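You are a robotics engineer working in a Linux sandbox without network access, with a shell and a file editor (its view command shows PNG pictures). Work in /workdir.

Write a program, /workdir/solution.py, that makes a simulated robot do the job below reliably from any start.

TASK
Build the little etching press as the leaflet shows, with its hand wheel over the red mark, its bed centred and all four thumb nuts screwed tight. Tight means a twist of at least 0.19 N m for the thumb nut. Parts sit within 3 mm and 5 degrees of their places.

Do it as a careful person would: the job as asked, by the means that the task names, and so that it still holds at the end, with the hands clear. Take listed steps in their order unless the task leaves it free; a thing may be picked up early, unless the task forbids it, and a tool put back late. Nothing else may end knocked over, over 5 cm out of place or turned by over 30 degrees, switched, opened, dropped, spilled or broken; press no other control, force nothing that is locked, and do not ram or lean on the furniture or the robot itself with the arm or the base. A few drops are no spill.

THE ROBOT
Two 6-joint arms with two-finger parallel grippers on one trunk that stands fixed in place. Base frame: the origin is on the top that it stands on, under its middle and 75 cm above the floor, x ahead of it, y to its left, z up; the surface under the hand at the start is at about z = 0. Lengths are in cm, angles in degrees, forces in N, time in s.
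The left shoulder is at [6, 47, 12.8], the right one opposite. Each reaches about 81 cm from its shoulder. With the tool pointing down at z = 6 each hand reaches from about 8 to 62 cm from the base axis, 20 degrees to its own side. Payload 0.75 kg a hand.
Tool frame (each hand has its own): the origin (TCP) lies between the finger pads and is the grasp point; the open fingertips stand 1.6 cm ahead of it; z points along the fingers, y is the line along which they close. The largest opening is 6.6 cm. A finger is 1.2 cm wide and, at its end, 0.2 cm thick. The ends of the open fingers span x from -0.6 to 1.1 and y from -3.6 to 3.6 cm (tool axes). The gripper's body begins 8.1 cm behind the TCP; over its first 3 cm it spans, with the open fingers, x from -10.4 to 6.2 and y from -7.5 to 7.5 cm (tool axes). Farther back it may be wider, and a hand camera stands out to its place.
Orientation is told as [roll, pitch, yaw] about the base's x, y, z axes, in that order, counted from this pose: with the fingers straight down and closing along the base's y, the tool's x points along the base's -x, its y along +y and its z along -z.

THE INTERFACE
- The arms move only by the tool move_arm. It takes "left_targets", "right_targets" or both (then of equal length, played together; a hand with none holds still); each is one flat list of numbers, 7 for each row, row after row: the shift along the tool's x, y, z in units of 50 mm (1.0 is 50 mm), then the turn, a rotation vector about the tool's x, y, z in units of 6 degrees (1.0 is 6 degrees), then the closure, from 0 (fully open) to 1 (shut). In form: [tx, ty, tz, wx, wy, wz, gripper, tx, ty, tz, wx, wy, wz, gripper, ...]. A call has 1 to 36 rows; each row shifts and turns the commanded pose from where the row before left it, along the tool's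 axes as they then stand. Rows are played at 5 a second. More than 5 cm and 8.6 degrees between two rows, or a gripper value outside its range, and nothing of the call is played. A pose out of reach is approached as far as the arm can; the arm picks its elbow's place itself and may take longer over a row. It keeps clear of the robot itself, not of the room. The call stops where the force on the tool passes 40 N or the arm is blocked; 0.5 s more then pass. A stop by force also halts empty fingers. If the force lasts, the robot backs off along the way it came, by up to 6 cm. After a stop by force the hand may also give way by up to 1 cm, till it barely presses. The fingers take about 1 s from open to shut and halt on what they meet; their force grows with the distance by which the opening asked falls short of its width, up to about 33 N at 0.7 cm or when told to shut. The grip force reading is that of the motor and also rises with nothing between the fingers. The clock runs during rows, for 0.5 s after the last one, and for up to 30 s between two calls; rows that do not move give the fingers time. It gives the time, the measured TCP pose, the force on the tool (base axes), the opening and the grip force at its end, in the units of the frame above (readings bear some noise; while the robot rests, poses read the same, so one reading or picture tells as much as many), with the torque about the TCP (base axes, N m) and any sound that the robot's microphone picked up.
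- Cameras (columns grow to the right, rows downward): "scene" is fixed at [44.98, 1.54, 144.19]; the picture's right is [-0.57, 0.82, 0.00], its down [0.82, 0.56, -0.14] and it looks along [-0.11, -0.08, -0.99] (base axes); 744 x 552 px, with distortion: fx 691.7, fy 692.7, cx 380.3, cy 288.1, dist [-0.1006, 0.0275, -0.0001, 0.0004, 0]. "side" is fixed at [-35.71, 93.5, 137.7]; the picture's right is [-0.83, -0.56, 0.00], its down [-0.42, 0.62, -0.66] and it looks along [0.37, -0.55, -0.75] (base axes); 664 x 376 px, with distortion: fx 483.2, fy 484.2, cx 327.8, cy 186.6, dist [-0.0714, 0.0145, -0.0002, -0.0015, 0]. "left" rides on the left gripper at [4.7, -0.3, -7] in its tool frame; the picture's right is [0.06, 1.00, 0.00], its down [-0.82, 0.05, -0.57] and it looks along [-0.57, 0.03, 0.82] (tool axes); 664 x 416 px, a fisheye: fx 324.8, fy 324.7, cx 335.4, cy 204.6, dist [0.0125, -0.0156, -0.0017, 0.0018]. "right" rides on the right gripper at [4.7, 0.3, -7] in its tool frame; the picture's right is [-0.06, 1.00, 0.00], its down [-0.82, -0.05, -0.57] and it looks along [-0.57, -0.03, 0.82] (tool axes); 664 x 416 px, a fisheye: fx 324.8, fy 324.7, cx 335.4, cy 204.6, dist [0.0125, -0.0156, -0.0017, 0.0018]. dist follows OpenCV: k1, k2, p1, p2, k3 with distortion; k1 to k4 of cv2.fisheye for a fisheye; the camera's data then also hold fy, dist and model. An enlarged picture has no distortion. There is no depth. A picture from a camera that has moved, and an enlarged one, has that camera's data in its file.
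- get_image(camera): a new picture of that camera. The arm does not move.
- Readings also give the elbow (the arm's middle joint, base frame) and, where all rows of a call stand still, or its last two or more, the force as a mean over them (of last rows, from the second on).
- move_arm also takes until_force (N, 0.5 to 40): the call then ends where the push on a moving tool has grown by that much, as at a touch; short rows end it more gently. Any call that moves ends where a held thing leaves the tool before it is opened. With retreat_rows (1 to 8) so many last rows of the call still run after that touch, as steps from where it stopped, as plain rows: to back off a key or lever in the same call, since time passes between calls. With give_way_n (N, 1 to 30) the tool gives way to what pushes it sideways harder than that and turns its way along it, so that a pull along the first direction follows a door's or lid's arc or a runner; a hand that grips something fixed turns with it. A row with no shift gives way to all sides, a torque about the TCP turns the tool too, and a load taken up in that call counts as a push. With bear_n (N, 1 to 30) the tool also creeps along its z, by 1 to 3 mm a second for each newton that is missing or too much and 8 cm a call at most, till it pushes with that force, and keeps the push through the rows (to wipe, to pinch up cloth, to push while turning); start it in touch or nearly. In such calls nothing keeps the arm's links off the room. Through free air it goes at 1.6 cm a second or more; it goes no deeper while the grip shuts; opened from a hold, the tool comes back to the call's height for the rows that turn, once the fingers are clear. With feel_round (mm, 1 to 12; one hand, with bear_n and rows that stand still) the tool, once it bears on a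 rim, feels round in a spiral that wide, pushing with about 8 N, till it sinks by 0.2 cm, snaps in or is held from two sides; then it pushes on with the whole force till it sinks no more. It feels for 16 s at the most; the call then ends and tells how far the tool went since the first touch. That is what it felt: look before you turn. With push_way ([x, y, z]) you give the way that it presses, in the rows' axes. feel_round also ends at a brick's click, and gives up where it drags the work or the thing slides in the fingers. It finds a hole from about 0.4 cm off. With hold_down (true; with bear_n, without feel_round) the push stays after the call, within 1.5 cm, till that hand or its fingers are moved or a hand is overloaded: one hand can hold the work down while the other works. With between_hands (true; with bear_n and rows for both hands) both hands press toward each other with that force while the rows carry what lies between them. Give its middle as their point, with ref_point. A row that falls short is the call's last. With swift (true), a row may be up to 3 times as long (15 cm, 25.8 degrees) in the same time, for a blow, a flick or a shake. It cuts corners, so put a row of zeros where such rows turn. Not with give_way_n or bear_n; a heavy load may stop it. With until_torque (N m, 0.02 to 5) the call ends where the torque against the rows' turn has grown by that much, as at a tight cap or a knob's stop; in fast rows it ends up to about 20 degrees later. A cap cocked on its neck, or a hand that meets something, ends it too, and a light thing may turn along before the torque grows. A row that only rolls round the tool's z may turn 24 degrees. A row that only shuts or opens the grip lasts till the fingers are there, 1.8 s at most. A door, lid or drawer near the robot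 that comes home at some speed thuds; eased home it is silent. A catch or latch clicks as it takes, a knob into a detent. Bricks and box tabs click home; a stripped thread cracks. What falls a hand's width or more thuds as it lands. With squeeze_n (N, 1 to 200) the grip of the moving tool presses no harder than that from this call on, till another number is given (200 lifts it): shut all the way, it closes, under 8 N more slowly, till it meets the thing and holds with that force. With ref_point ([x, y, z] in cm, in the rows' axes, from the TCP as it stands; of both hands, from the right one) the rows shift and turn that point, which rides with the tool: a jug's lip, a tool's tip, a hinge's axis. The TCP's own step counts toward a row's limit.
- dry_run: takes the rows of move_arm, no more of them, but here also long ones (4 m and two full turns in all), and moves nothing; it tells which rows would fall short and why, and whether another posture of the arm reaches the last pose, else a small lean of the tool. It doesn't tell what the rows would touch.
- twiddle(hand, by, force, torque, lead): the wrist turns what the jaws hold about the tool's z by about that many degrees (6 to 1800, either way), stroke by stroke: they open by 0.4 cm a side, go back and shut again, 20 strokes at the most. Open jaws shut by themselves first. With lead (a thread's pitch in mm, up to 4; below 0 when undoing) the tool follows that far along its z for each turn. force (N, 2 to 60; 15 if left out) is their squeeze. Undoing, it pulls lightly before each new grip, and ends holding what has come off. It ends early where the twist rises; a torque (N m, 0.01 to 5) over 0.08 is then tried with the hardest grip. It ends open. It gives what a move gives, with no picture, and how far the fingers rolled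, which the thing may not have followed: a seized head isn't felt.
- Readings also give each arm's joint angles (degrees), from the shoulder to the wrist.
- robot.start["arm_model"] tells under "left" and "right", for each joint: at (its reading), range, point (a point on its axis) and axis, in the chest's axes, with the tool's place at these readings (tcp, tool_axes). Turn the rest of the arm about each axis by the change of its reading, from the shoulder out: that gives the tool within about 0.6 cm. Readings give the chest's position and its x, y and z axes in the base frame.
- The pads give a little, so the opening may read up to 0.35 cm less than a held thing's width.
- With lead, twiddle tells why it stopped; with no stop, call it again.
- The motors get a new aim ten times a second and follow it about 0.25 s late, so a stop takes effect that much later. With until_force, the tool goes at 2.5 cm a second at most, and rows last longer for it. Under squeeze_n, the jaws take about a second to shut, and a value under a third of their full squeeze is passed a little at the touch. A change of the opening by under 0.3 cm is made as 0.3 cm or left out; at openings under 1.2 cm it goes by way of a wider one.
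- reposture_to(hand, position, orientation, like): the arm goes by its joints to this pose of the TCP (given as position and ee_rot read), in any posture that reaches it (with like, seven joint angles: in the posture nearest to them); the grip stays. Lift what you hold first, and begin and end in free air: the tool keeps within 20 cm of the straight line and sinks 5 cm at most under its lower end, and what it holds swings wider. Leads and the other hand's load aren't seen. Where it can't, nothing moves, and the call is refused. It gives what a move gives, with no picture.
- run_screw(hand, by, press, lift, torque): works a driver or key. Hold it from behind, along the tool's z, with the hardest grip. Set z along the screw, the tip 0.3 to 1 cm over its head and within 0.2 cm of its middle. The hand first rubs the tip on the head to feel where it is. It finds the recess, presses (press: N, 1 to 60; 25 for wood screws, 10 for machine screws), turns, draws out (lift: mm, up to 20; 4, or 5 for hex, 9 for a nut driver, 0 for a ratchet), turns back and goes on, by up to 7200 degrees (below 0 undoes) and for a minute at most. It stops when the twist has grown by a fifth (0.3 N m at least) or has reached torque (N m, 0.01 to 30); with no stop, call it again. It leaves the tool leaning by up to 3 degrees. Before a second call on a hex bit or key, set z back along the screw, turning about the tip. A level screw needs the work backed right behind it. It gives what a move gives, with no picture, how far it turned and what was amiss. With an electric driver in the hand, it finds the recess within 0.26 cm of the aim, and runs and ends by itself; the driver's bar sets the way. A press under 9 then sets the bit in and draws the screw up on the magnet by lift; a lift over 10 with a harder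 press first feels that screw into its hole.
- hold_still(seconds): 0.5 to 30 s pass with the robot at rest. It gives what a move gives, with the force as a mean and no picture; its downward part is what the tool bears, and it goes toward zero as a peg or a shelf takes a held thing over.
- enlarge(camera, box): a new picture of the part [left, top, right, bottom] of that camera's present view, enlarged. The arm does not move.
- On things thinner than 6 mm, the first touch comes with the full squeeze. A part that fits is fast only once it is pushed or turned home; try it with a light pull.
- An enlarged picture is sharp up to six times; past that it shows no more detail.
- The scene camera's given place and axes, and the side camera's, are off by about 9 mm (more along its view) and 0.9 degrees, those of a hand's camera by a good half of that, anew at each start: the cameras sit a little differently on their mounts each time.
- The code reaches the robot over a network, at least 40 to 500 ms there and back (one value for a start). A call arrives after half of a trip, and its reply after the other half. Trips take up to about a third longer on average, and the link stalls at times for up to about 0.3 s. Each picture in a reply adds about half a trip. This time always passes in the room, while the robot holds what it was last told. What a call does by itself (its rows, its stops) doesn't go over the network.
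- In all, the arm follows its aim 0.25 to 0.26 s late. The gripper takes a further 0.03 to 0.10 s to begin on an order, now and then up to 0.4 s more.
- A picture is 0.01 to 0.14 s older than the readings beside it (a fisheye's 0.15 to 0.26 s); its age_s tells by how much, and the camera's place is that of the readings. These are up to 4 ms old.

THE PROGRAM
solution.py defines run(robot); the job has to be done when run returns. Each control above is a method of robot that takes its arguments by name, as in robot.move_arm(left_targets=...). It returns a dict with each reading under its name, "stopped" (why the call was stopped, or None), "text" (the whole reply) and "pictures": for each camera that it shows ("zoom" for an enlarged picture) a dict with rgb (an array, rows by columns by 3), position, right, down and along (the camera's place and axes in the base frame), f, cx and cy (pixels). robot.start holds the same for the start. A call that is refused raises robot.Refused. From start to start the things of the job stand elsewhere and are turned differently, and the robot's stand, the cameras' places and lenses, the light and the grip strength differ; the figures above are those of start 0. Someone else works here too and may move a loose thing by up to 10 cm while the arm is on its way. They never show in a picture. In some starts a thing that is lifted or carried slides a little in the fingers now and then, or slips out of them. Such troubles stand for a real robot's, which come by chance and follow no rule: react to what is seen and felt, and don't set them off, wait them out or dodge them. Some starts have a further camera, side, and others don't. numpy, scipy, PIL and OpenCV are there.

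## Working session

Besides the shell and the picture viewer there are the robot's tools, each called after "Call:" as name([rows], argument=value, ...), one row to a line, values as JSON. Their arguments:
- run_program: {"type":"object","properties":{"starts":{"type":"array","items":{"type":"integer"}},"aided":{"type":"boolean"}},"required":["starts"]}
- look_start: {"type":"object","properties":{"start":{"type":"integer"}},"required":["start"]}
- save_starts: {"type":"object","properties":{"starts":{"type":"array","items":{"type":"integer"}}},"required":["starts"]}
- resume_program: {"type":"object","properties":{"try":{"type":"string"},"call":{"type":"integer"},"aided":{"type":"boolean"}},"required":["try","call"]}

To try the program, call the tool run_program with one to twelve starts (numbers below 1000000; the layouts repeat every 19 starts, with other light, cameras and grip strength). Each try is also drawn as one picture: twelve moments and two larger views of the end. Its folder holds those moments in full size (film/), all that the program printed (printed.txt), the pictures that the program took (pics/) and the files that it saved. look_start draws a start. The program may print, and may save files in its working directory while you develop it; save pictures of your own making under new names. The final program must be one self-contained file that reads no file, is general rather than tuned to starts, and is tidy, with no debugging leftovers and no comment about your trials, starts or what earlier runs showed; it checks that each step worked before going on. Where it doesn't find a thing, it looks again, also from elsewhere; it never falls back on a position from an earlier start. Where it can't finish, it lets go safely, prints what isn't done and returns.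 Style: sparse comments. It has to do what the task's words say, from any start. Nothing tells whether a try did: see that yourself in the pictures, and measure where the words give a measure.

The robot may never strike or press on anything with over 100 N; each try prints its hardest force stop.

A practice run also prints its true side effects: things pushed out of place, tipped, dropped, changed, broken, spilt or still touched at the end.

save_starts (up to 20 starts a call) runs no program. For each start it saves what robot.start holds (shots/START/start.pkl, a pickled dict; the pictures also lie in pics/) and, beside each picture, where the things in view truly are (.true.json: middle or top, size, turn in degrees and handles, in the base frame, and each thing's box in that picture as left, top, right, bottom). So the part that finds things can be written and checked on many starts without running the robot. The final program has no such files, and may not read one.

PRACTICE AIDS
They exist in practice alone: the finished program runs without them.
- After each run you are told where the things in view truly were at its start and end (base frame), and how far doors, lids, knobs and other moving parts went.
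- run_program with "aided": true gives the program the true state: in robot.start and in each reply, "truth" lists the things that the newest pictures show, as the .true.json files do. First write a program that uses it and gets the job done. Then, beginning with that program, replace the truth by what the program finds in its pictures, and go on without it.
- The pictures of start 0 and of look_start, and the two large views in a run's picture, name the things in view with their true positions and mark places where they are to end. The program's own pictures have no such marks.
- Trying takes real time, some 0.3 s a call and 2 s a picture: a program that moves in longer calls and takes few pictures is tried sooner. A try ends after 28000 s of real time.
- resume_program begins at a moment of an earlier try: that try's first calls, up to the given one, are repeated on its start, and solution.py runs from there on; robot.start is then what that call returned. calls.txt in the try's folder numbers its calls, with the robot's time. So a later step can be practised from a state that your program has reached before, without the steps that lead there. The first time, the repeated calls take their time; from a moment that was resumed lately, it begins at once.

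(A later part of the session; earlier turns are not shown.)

Call:
run_program(starts=[57,59,60,61,63,66,69,70,72,73], aided=true)

```text
start 57: the program ran to its end; ended at 1089 s after 558 calls; force stops 0; side effects: none; picture: runs/022_start57/film.png
truly, at the start (base frame, cm): bearing block middle [46.6, 22.7, 2.3], turned -156.0 degrees; bearing block middle [25.2, 6.6, 2.3], turned -76.0 degrees; bearing block middle [47.3, 11.6, 2.3], turned 42.0 degrees; bearing block middle [23.7, 21.1, 2.3], turned 93.0 degrees; lower press roller middle [37.9, 12.0, 2.6], turned -180.0 degrees; thin bed roller middle [35.8, 27.0, 2.0], turned -180.0 degrees; thin bed roller middle [41.8, 27.0, 2.0], turned -180.0 degrees; spacer sleeve middle [18.7, -23.3, 0.7], turned -77.0 degrees; spacer sleeve middle [19.1, -11.5, 0.7], turned 97.0 degrees; spacer sleeve middle [19.5, -52.6, 0.7], turned 31.0 degrees; spacer sleeve middle [18.5, -39.9, 0.7], turned -1.0 degrees; press bed middle [33.3, -21.3, 1.4], turned -90.0 degrees; top press roller middle [39.9, -36.6, 3.9], turned -180.0 degrees; bridge bar middle [27.3, 26.5, 1.3], turned -90.0 degrees; bridge bar middle [29.3, 34.4, 1.3], turned 91.0 degrees; thumb nut middle [12.1, -13.5, 0.9], turned -154.0 degrees
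truly, at the end (base frame, cm): bearing block middle [46.6, 22.7, 2.3], turned -156.0 degrees; bearing block middle [32.7, -11.6, 3.5], turned 90.0 degrees; bearing block middle [47.3, 11.6, 2.3], turned 42.0 degrees; bearing block middle [32.7, -1.4, 3.5], turned 90.0 degrees; lower press roller middle [4.2, -0.8, 1.5], turned -179.0 degrees; thin bed roller middle [35.8, 27.0, 2.0], turned 180.0 degrees; thin bed roller middle [41.8, 27.0, 2.0], turned 180.0 degrees; spacer sleeve middle [18.7, -23.3, 0.7], turned -77.0 degrees; spacer sleeve middle [19.1, -11.5, 0.7], turned 97.0 degrees; spacer sleeve middle [19.5, -52.6, 0.7], turned 31.0 degrees; spacer sleeve middle [18.5, -39.9, 0.7], turned -1.0 degrees; press bed middle [33.3, -21.3, 1.4], turned -90.0 degrees; top press roller middle [39.9, -36.6, 3.9], turned 180.0 degrees; bridge bar middle [27.3, 26.5, 1.3], turned -90.0 degrees; bridge bar middle [29.3, 34.4, 1.3], turned 91.0 degrees; thumb nut middle [12.1, -13.5, 0.9], turned -154.0 degrees
Not finished: no lower roller was found that the fingers can take. Not in place: lower roller, thin roller, thin roller, sleeve, sleeve, sleeve, sleeve, bed, bearing block, bearing block, top roller, bridge bar, bridge bar, thumb nut, thumb nut, thumb nut, thumb nut. Nuts not tight: 4.

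start 59: the program ran to its end; ended at 1675 s after 955 calls; force stops 0; side effects: press block was dropped, not set down; press bed was dropped, not set down; press block was dropped, not set down; picture: runs/022_start59/film.png
truly, at the start (base frame, cm): bearing block middle [22.2, 11.7, 2.3], turned 76.0 degrees; bearing block middle [45.3, 14.7, 2.3], turned 37.0 degrees; bearing block middle [27.6, 24.4, 2.3], turned 71.0 degrees; bearing block middle [51.4, 31.9, 2.0], turned 139.0 degrees; lower press roller middle [37.8, 17.0, 2.6], turned -180.0 degrees; thin bed roller middle [35.8, 32.0, 2.0], turned -180.0 degrees; thin bed roller middle [41.8, 32.0, 2.0], turned -180.0 degrees; spacer sleeve middle [49.0, -15.4, 1.5], turned 73.0 degrees; spacer sleeve middle [18.1, -24.8, 0.7], turned 25.0 degrees; spacer sleeve middle [18.7, -33.0, 0.7], turned 66.0 degrees; spacer sleeve middle [12.1, -34.4, 0.7], turned 87.0 degrees; press bed middle [22.9, -14.9, 1.4], turned -81.0 degrees; top press roller middle [39.9, -31.6, 3.9], turned -180.0 degrees; bridge bar middle [27.1, 35.5, 1.3], turned 107.0 degrees; bridge bar middle [27.3, 49.3, 0.5], turned -106.0 degrees; thumb nut middle [48.6, -32.9, 1.7], turned 163.0 degrees
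truly, at the end (base frame, cm): bearing block middle [32.8, -6.5, 3.5], turned 90.0 degrees; bearing block middle [10.3, 9.1, 0.9], turned 60.0 degrees; bearing block middle [32.8, 3.6, 3.5], turned -90.0 degrees; bearing block middle [32.7, -6.5, 7.9], turned -90.0 degrees; lower press roller middle [32.8, -1.5, 4.3], turned -180.0 degrees; thin bed roller middle [25.3, -1.5, 5.0], turned 180.0 degrees; thin bed roller middle [40.3, -1.6, 5.0], turned 0.0 degrees; spacer sleeve middle [35.9, -6.4, 5.7], turned -91.0 degrees; spacer sleeve middle [29.8, -6.4, 5.7], turned 119.0 degrees; spacer sleeve middle [29.8, 3.6, 5.7], turned -111.0 degrees; spacer sleeve middle [35.8, 3.6, 5.7], turned -107.0 degrees; press bed middle [32.9, -1.4, 6.4], turned 90.0 degrees; top press roller middle [39.9, -31.6, 3.9], turned -180.0 degrees; bridge bar middle [27.1, 35.5, 1.3], turned 107.0 degrees; bridge bar middle [27.3, 49.3, 0.5], turned -106.0 degrees; thumb nut middle [48.6, -32.9, 1.7], turned 163.0 degrees
Not finished: no bearing block was found that the fingers can take. Not in place: bearing block, top roller, bridge bar, bridge bar, thumb nut, thumb nut, thumb nut, thumb nut. Nuts not tight: 4.

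start 60: the program ran to its end; ended at 1841 s after 934 calls; force stops 0; side effects: none; picture: runs/022_start60/film.png
truly, at the start (base frame, cm): bearing block middle [30.7, 24.5, 2.3], turned 32.0 degrees; bearing block middle [20.3, 21.1, 2.1], turned 43.0 degrees; bearing block middle [48.2, 15.0, 2.3], turned -27.0 degrees; bearing block middle [47.1, 28.8, 2.3], turned -23.0 degrees; lower press roller middle [37.8, 17.0, 2.6], turned -180.0 degrees; thin bed roller middle [35.8, 32.0, 2.0], turned -180.0 degrees; thin bed roller middle [41.8, 32.0, 2.0], turned -180.0 degrees; spacer sleeve middle [46.5, 1.2, 1.5], turned 90.0 degrees; spacer sleeve middle [47.8, -31.3, 1.5], turned -174.0 degrees; spacer sleeve middle [7.0, -32.0, 0.7], turned -85.0 degrees; spacer sleeve middle [20.7, -32.9, 0.7], turned -91.0 degrees; press bed middle [36.6, -15.2, 1.4], turned -94.0 degrees; top press roller middle [39.9, -31.6, 3.9], turned -180.0 degrees; bridge bar middle [27.6, 33.3, 1.3], turned 77.0 degrees; bridge bar middle [28.0, 41.9, 1.0], turned 157.0 degrees; thumb nut middle [33.8, -23.2, 1.7], turned -120.0 degrees
truly, at the end (base frame, cm): bearing block middle [29.9, 19.8, 2.3], turned 43.0 degrees; bearing block middle [20.3, 21.1, 2.1], turned 43.0 degrees; bearing block middle [32.7, -6.5, 3.5], turned 90.0 degrees; bearing block middle [32.8, 3.6, 3.5], turned 90.0 degrees; lower press roller middle [32.8, -1.5, 4.3], turned 179.0 degrees; thin bed roller middle [25.3, -1.5, 5.0], turned 0.0 degrees; thin bed roller middle [39.5, 23.2, 1.6], turned -127.0 degrees; spacer sleeve middle [46.5, 1.2, 1.5], turned 90.0 degrees; spacer sleeve middle [47.8, -31.3, 1.5], turned -174.0 degrees; spacer sleeve middle [7.0, -32.0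, 0.7], turned -85.0 degrees; spacer sleeve middle [20.7, -32.9, 0.7], turned -91.0 degrees; press bed middle [36.6, -15.2, 1.4], turned -94.0 degrees; top press roller middle [39.9, -31.6, 3.9], turned -180.0 degrees; bridge bar middle [27.6, 33.3, 1.3], turned 77.0 degrees; bridge bar middle [28.0, 41.9, 1.0], turned 157.0 degrees; thumb nut middle [33.8, -23.2, 1.7], turned -120.0 degrees
Not finished: a thin roller could not be put in its place. Not in place: thin roller, sleeve, sleeve, sleeve, sleeve, bed, bearing block, bearing block, top roller, bridge bar, bridge bar, thumb nut, thumb nut, thumb nut, thumb nut. Nuts not tight: 4.

start 61: the program ran to its end; ended at 1800 s after 773 calls; force stops 0; side effects: none; picture: runs/022_start61/film.png
truly, at the start (base frame, cm): bearing block middle [26.2, 5.2, 2.3], turned 118.0 degrees; bearing block middle [49.4, 20.5, 2.3], turned -56.0 degrees; bearing block middle [43.8, 7.3, 2.3], turned -30.0 degrees; bearing block middle [18.0, 12.5, 1.5], turned 169.0 degrees; lower press roller middle [37.9, 12.0, 2.6], turned 180.0 degrees; thin bed roller middle [35.8, 27.0, 2.0], turned -180.0 degrees; thin bed roller middle [41.8, 27.0, 2.0], turned -180.0 degrees; spacer sleeve middle [18.9, -2.4, 0.7], turned -168.0 degrees; spacer sleeve middle [49.0, -25.2, 1.5], turned 157.0 degrees; spacer sleeve middle [18.3, -48.5, 0.7], turned 55.0 degrees; spacer sleeve middle [26.2, -54.5, 0.7], turned -40.0 degrees; press bed middle [20.8, -22.1, 1.3], turned 98.0 degrees; top press roller middle [39.9, -36.6, 3.9], turned -180.0 degrees; bridge bar middle [27.2, 24.9, 1.3], turned -115.0 degrees; bridge bar middle [29.4, 31.9, 1.3], turned 83.0 degrees; thumb nut middle [19.7, -7.2, 0.9], turned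 180.0 degrees
truly, at the end (base frame, cm): bearing block middle [24.9, 8.0, 1.7], turned -24.0 degrees; bearing block middle [32.8, -1.5, 3.5], turned 90.0 degrees; bearing block middle [43.8, 7.3, 2.3], turned -30.0 degrees; bearing block middle [32.8, -11.5, 3.5], turned -90.0 degrees; lower press roller middle [20.5, 0.3, 2.7], turned -64.0 degrees; thin bed roller middle [35.8, 27.0, 2.0], turned -180.0 degrees; thin bed roller middle [41.8, 27.0, 2.0], turned -180.0 degrees; spacer sleeve middle [18.9, -2.4, 0.7], turned -168.0 degrees; spacer sleeve middle [49.0, -25.2, 1.5], turned 157.0 degrees; spacer sleeve middle [18.3, -48.5, 0.7], turned 55.0 degrees; spacer sleeve middle [26.2, -54.5, 0.7], turned -40.0 degrees; press bed middle [20.7, -22.1, 1.3], turned 98.0 degrees; top press roller middle [39.9, -36.6, 3.9], turned 180.0 degrees; bridge bar middle [27.2, 24.9, 1.3], turned -115.0 degrees; bridge bar middle [29.4, 31.9, 1.3], turned 83.0 degrees; thumb nut middle [19.7, -7.2, 0.9], turned 180.0 degrees
Not finished: no lower roller was found that the fingers can take. Not in place: lower roller, thin roller, thin roller, sleeve, sleeve, sleeve, sleeve, bed, bearing block, bearing block, top roller, bridge bar, bridge bar, thumb nut, thumb nut, thumb nut, thumb nut. Nuts not tight: 4.

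start 63: the program ran to its end; ended at 3315 s after 1496 calls; force stops 0; side effects: none; picture: runs/022_start63/film.png
truly, at the start (base frame, cm): bearing block middle [27.3, 15.0, 2.3], turned -27.0 degrees; bearing block middle [22.0, 25.1, 2.3], turned -91.0 degrees; bearing block middle [46.8, 4.2, 2.3], turned -4.0 degrees; bearing block middle [47.4, 14.1, 2.3], turned -30.0 degrees; lower press roller middle [37.9, 17.0, 2.6], turned 180.0 degrees; thin bed roller middle [35.8, 32.0, 2.0], turned 180.0 degrees; thin bed roller middle [41.8, 32.0, 2.0], turned 180.0 degrees; spacer sleeve middle [27.2, -21.6, 1.5], turned 164.0 degrees; spacer sleeve middle [45.3, -28.6, 1.5], turned -125.0 degrees; spacer sleeve middle [24.5, -42.1, 1.5], turned 69.0 degrees; spacer sleeve middle [5.7, -35.6, 0.7], turned -35.0 degrees; press bed middle [33.3, -16.3, 1.4], turned -90.0 degrees; top press roller middle [39.9, -31.6, 3.9], turned -180.0 degrees; bridge bar middle [34.9, 46.8, 0.5], turned 95.0 degrees; bridge bar middle [28.7, 33.3, 1.3], turned 103.0 degrees; thumb nut middle [18.7, -27.9, 0.9], turned 106.0 degrees
truly, at the end (base frame, cm): bearing block middle [32.7, -6.5, 3.5], turned 90.0 degrees; bearing block middle [32.7, 3.6, 3.5], turned 90.0 degrees; bearing block middle [46.8, 4.2, 2.3], turned -4.0 degrees; bearing block middle [47.4, 14.1, 2.3], turned -30.0 degrees; lower press roller middle [32.7, -1.5, 4.3], turned 180.0 degrees; thin bed roller middle [25.3, -1.6, 5.0], turned 0.0 degrees; thin bed roller middle [40.3, -1.6, 5.0], turned 0.0 degrees; spacer sleeve middle [35.8, -6.5, 5.7], turned 102.0 degrees; spacer sleeve middle [29.8, -6.5, 5.7], turned 3.0 degrees; spacer sleeve middle [29.8, 3.6, 5.7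], turned -113.0 degrees; spacer sleeve middle [5.7, -35.6, 0.7], turned -35.0 degrees; press bed middle [33.3, -16.3, 1.4], turned -90.0 degrees; top press roller middle [39.9, -31.6, 3.9], turned 180.0 degrees; bridge bar middle [34.9, 46.8, 0.5], turned 95.0 degrees; bridge bar middle [28.7, 33.3, 1.3], turned 103.0 degrees; thumb nut middle [18.7, -27.9, 0.9], turned 106.0 degrees
Not finished: too long. Not in place: sleeve, bed, bearing block, bearing block, top roller, bridge bar, bridge bar, thumb nut, thumb nut, thumb nut, thumb nut. Nuts not tight: 4.
CRASH ^^^^^^^^^^^^^^^^^^^^^^^^^^^^^^^^^^^^^^^^^^^^^^^^^^^^^^^^^^^^^^^^^^^^^^^
  File "solution.py", line 1020, in command
    reply = self.link.call(control, **arguments)
  File "solution.py", line 2229, in call2
    if Dev.drop is None or control != 'move_arm' or key not in k: return _call2(self, control, **k)
                                                                         ~~~~~~^^^^^^^^^^^^^^^^^^^^
  File "solution.py", line 2067, in call
    if self.last['clock'] > LIMIT: raise SystemError('too long')
                                   ^^^^^^^^^^^^^^^^^^^^^^^^^^^^^
SystemError: too long

start 66: the program ran to its end; ended at 2600 s after 1401 calls; force stops 0; side effects: press block is still touched; press block was dropped, not set down; press bed was dropped, not set down; press block was dropped, not set down; picture: runs/022_start66/film.png
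truly, at the start (base frame, cm): bearing block middle [27.3, 11.5, 2.3], turned -90.0 degrees; bearing block middle [46.8, 24.7, 2.3], turned 160.0 degrees; bearing block middle [18.2, 8.6, 1.5], turned -179.0 degrees; bearing block middle [18.2, 21.7, 1.5], turned -152.0 degrees; lower press roller middle [37.9, 17.0, 2.6], turned 180.0 degrees; thin bed roller middle [35.8, 32.0, 2.0], turned 180.0 degrees; thin bed roller middle [41.8, 32.0, 2.0], turned 180.0 degrees; spacer sleeve middle [47.8, -22.9, 1.5], turned -67.0 degrees; spacer sleeve middle [18.8, -23.3, 0.7], turned -36.0 degrees; spacer sleeve middle [17.8, -41.9, 0.7], turned -102.0 degrees; spacer sleeve middle [18.5, -33.6, 0.7], turned -9.0 degrees; press bed middle [26.8, -15.5, 1.4], turned -79.0 degrees; top press roller middle [39.9, -31.6, 3.9], turned -180.0 degrees; bridge bar middle [35.1, 47.6, 0.5], turned -44.0 degrees; bridge bar middle [27.0, 30.9, 1.3], turned 153.0 degrees; thumb nut middle [46.0, -17.4, 1.7], turned 29.0 degrees
truly, at the end (base frame, cm): bearing block middle [32.8, 3.5, 3.5], turned -90.0 degrees; bearing block middle [32.8, -6.4, 7.9], turned -90.0 degrees; bearing block middle [-0.2, 8.7, 3.2], turned -79.0 degrees; bearing block middle [32.8, -6.6, 3.5], turned -90.0 degrees; lower press roller middle [32.8, -1.4, 4.3], turned -180.0 degrees; thin bed roller middle [25.3, -1.5, 5.0], turned -180.0 degrees; thin bed roller middle [40.3, -1.5, 5.0], turned -180.0 degrees; spacer sleeve middle [35.8, -6.5, 5.7], turned -37.0 degrees; spacer sleeve middle [29.9, -6.5, 5.7], turned -96.0 degrees; spacer sleeve middle [35.8, 3.5, 5.7], turned 143.0 degrees; spacer sleeve middle [29.8, 3.5, 5.7], turned -112.0 degrees; press bed middle [32.8, -1.5, 6.4], turned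 -90.0 degrees; top press roller middle [39.9, -31.6, 3.9], turned 180.0 degrees; bridge bar middle [35.1, 47.6, 0.5], turned -44.0 degrees; bridge bar middle [27.0, 30.9, 1.3], turned 153.0 degrees; thumb nut middle [45.8, -17.7, 1.7], turned 29.0 degrees
Not finished: no bearing block was found that the fingers can take. Not in place: bearing block, top roller, bridge bar, bridge bar, thumb nut, thumb nut, thumb nut, thumb nut. Nuts not tight: 4.

start 69: the program ran to its end; ended at 2001 s after 1145 calls; force stops 0; side effects: none; picture: runs/022_start69/film.png
truly, at the start (base frame, cm): bearing block middle [27.1, 16.2, 2.3], turned 171.0 degrees; bearing block middle [47.3, 30.9, 2.3], turned -157.0 degrees; bearing block middle [18.0, 23.0, 1.9], turned 66.0 degrees; bearing block middle [46.4, 20.2, 2.3], turned -45.0 degrees; lower press roller middle [37.9, 17.0, 2.6], turned -180.0 degrees; thin bed roller middle [35.8, 32.0, 2.0], turned -180.0 degrees; thin bed roller middle [41.8, 32.0, 2.0], turned -180.0 degrees; spacer sleeve middle [29.6, -28.2, 1.5], turned 176.0 degrees; spacer sleeve middle [31.8, -24.6, 1.5], turned 162.0 degrees; spacer sleeve middle [25.4, -40.2, 1.5], turned 111.0 degrees; spacer sleeve middle [18.0, -35.6, 0.7], turned -10.0 degrees; press bed middle [33.3, -16.3, 1.4], turned -90.0 degrees; top press roller middle [39.9, -31.6, 3.9], turned -180.0 degrees; bridge bar middle [29.0, 28.6, 1.3], turned 106.0 degrees; bridge bar middle [27.8, 40.2, 1.2], turned 6.0 degrees; thumb nut middle [48.2, -12.2, 1.7], turned 159.0 degrees
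truly, at the end (base frame, cm): bearing block middle [32.8, 3.6, 3.5], turned -90.0 degrees; bearing block middle [32.8, -6.4, 3.5], turned -90.0 degrees; bearing block middle [32.7, 3.6, 7.9], turned -90.0 degrees; bearing block middle [32.8, -6.5, 7.9], turned -90.0 degrees; lower press roller middle [32.8, -1.5, 4.3], turned -180.0 degrees; thin bed roller middle [25.3, -1.4, 5.0], turned -180.0 degrees; thin bed roller middle [40.3, -1.6, 5.0], turned 0.0 degrees; spacer sleeve middle [35.9, 3.5, 5.7], turned 26.0 degrees; spacer sleeve middle [29.8, -6.4, 5.7], turned -118.0 degrees; spacer sleeve middle [29.8, 3.5, 5.7], turned -94.0 degrees; spacer sleeve middle [35.9, -6.5, 5.7], turned 141.0 degrees; press bed middle [32.9, -1.4, 6.4], turned -90.0 degrees; top press roller middle [45.7, -10.2, 2.9], turned 124.0 degrees; bridge bar middle [29.0, 28.6, 1.3], turned 106.0 degrees; bridge bar middle [27.8, 40.2, 1.2], turned 6.0 degrees; thumb nut middle [53.7, -17.6, 0.9], turned 27.0 degrees
Not finished: no top roller was found that the fingers can take. Not in place: top roller, bridge bar, bridge bar, thumb nut, thumb nut, thumb nut, thumb nut. Nuts not tight: 4.

start 70: the program ran to its end; ended at 2561 s after 1198 calls; force stops 0; side effects: none; picture: runs/022_start70/film.png
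truly, at the start (base frame, cm): bearing block middle [13.7, 14.5, 1.5], turned -16.0 degrees; bearing block middle [42.3, 39.0, 2.3], turned 35.0 degrees; bearing block middle [23.1, 17.2, 2.3], turned -61.0 degrees; bearing block middle [17.8, 24.1, 2.3], turned -86.0 degrees; lower press roller middle [32.8, 17.0, 2.6], turned -180.0 degrees; thin bed roller middle [30.8, 32.0, 2.0], turned -180.0 degrees; thin bed roller middle [36.8, 32.0, 2.0], turned -180.0 degrees; spacer sleeve middle [35.4, -45.4, 0.7], turned 2.0 degrees; spacer sleeve middle [13.8, -22.4, 0.7], turned 166.0 degrees; spacer sleeve middle [17.8, -45.2, 0.7], turned -72.0 degrees; spacer sleeve middle [13.5, -37.0, 0.7], turned -175.0 degrees; press bed middle [25.5, -15.1, 1.4], turned 100.0 degrees; top press roller middle [34.9, -31.6, 3.9], turned -180.0 degrees; bridge bar middle [22.3, 31.5, 1.3], turned -90.0 degrees; bridge bar middle [27.6, 41.0, 1.1], turned 51.0 degrees; thumb nut middle [41.5, -16.7, 1.7], turned -48.0 degrees
truly, at the end (base frame, cm): bearing block middle [27.8, -6.6, 3.5], turned 90.0 degrees; bearing block middle [42.3, 39.0, 2.3], turned 35.0 degrees; bearing block middle [23.1, 17.2, 2.3], turned -61.0 degrees; bearing block middle [27.8, 3.6, 3.5], turned -90.0 degrees; lower press roller middle [27.9, -1.5, 4.3], turned 0.0 degrees; thin bed roller middle [20.3, -1.4, 5.0], turned -180.0 degrees; thin bed roller middle [35.2, -1.5, 5.0], turned 0.0 degrees; spacer sleeve middle [24.8, -6.6, 5.7], turned -163.0 degrees; spacer sleeve middle [-8.0, -30.3, 0.7], turned -41.0 degrees; spacer sleeve middle [9.0, -40.9, 0.7], turned -79.0 degrees; spacer sleeve middle [24.8, 3.4, 5.7], turned 34.0 degrees; press bed middle [25.5, -15.1, 1.4], turned 100.0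 degrees; top press roller middle [34.9, -31.6, 3.9], turned -180.0 degrees; bridge bar middle [22.3, 31.5, 1.3], turned -90.0 degrees; bridge bar middle [27.6, 41.0, 1.1], turned 50.0 degrees; thumb nut middle [41.5, -16.7, 1.7], turned -48.0 degrees
Not finished: a sleeve could not be put in its place. Not in place: sleeve, sleeve, bed, bearing block, bearing block, top roller, bridge bar, bridge bar, thumb nut, thumb nut, thumb nut, thumb nut. Nuts not tight: 4.

start 72: the program ran to its end; ended at 2262 s after 1358 calls; force stops 0; side effects: none; picture: runs/022_start72/film.png
truly, at the start (base frame, cm): bearing block middle [42.3, 15.7, 2.3], turned -94.0 degrees; bearing block middle [13.8, 6.3, 1.5], turned -9.0 degrees; bearing block middle [22.3, 21.5, 2.3], turned -90.0 degrees; bearing block middle [40.9, 27.9, 2.3], turned -12.0 degrees; lower press roller middle [32.9, 17.0, 2.6], turned 180.0 degrees; thin bed roller middle [30.8, 32.0, 2.0], turned 180.0 degrees; thin bed roller middle [36.8, 32.0, 2.0], turned 180.0 degrees; spacer sleeve middle [41.8, -30.8, 1.5], turned 93.0 degrees; spacer sleeve middle [40.4, -8.2, 1.5], turned -177.0 degrees; spacer sleeve middle [19.9, -49.7, 0.7], turned 52.0 degrees; spacer sleeve middle [13.8, -34.7, 0.7], turned 135.0 degrees; press bed middle [28.3, -16.3, 1.4], turned -90.0 degrees; top press roller middle [34.9, -31.6, 3.9], turned -180.0 degrees; bridge bar middle [22.3, 29.3, 1.3], turned 179.0 degrees; bridge bar middle [26.8, 40.8, 1.1], turned -167.0 degrees; thumb nut middle [42.7, -35.0, 1.7], turned -49.0 degrees
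truly, at the end (base frame, cm): bearing block middle [27.8, -6.6, 7.9], turned -90.0 degrees; bearing block middle [27.8, -6.5, 3.5], turned 90.0 degrees; bearing block middle [27.9, 3.6, 3.5], turned -90.0 degrees; bearing block middle [27.9, 3.5, 7.9], turned -91.0 degrees; lower press roller middle [27.8, -1.5, 4.3], turned 180.0 degrees; thin bed roller middle [35.3, -1.4, 5.0], turned 0.0 degrees; thin bed roller middle [20.3, -1.4, 5.0], turned 0.0 degrees; spacer sleeve middle [24.8, -6.5, 5.7], turned -148.0 degrees; spacer sleeve middle [24.8, 3.5, 5.7], turned 28.0 degrees; spacer sleeve middle [30.9, -6.5, 5.7], turned -169.0 degrees; spacer sleeve middle [30.8, 3.4, 5.7], turned 54.0 degrees; press bed middle [27.8, -1.5, 6.4], turned 90.0 degrees; top press roller middle [27.8, -3.2, 8.7], turned 180.0 degrees; bridge bar middle [27.8, 3.4, 9.9], turned -90.0 degrees; bridge bar middle [27.8, -6.5, 9.9], turned 90.0 degrees; thumb nut middle [24.8, -6.5, 11.2], turned 130.0 degrees

start 73: the program ran to its end; ended at 1299 s after 607 calls; force stops 0; side effects: press guide on the floor; picture: runs/022_start73/film.png
truly, at the start (base frame, cm): bearing block middle [33.0, 12.1, 2.3], turned -9.0 degrees; bearing block middle [45.6, 20.2, 2.3], turned -172.0 degrees; bearing block middle [25.2, 14.7, 2.3], turned -51.0 degrees; bearing block middle [27.3, 21.5, 2.3], turned -90.0 degrees; lower press roller middle [37.8, 12.0, 2.6], turned -180.0 degrees; thin bed roller middle [35.8, 27.0, 2.0], turned -180.0 degrees; thin bed roller middle [41.8, 27.0, 2.0], turned -180.0 degrees; spacer sleeve middle [45.9, -10.1, 1.5], turned -48.0 degrees; spacer sleeve middle [18.2, -19.5, 0.7], turned -59.0 degrees; spacer sleeve middle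 [17.9, -40.0, 0.7], turned 146.0 degrees; spacer sleeve middle [20.9, -51.6, 0.7], turned -104.0 degrees; press bed middle [33.3, -21.3, 1.4], turned -90.0 degrees; top press roller middle [39.9, -36.6, 3.9], turned -180.0 degrees; bridge bar middle [27.3, 26.5, 1.3], turned -90.0 degrees; bridge bar middle [35.2, 44.3, 0.5], turned 4.0 degrees; thumb nut middle [32.9, -29.5, 1.7], turned -30.0 degrees
truly, at the end (base frame, cm): bearing block middle [33.0, 12.2, 2.3], turned -10.0 degrees; bearing block middle [45.6, 20.2, 2.3], turned -172.0 degrees; bearing block middle [32.8, -11.5, 3.5], turned 90.0 degrees; bearing block middle [32.8, -1.4, 3.5], turned -90.0 degrees; lower press roller middle [32.8, -6.5, 4.3], turned 0.0 degrees; thin bed roller middle [25.3, -6.4, 5.0], turned 0.0 degrees; thin bed roller middle [-15.4, 13.9, -74.2], turned -84.0 degrees; spacer sleeve middle [45.9, -10.1, 1.5], turned -48.0 degrees; spacer sleeve middle [18.2, -19.5, 0.7], turned -59.0 degrees; spacer sleeve middle [17.9, -40.0, 0.7], turned 146.0 degrees; spacer sleeve middle [20.9, -51.6, 0.7], turned -104.0 degrees; press bed middle [33.3, -21.3, 1.4], turned -90.0 degrees; top press roller middle [39.9, -36.6, 3.9], turned -180.0 degrees; bridge bar middle [27.3, 26.5, 1.3], turned -90.0 degrees; bridge bar middle [35.2, 44.3, 0.5], turned 4.0 degrees; thumb nut middle [32.9, -29.5, 1.7], turned -30.0 degrees
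Not finished: no thin roller was found that the fingers can take. Not in place: thin roller, sleeve, sleeve, sleeve, sleeve, bed, bearing block, bearing block, top roller, bridge bar, bridge bar, thumb nut, thumb nut, thumb nut, thumb nut. Nuts not tight: 4.
```

```bash
cd /workdir; ls runs | tail -30; wc -l src/*
```

```text
020_start10
020_start11
020_start12
020_start21
020_start22
020_start32
020_start36
020_start44
020_start7
020_start8
021_start11
021_start39
021_start41
021_start42
021_start43
021_start52
021_start53
021_start54
021_start55
021_start56
022_start57
022_start59
022_start60
022_start61
022_start63
022_start66
022_start69
022_start70
022_start72
022_start73
   211 src/10_geom.py
   210 src/20_shapes.py
   244 src/30_vision.py
   209 src/35_find.py
   254 src/40_arm.py
   319 src/50_plan.py
   600 src/60_job.py
  2047 total
```

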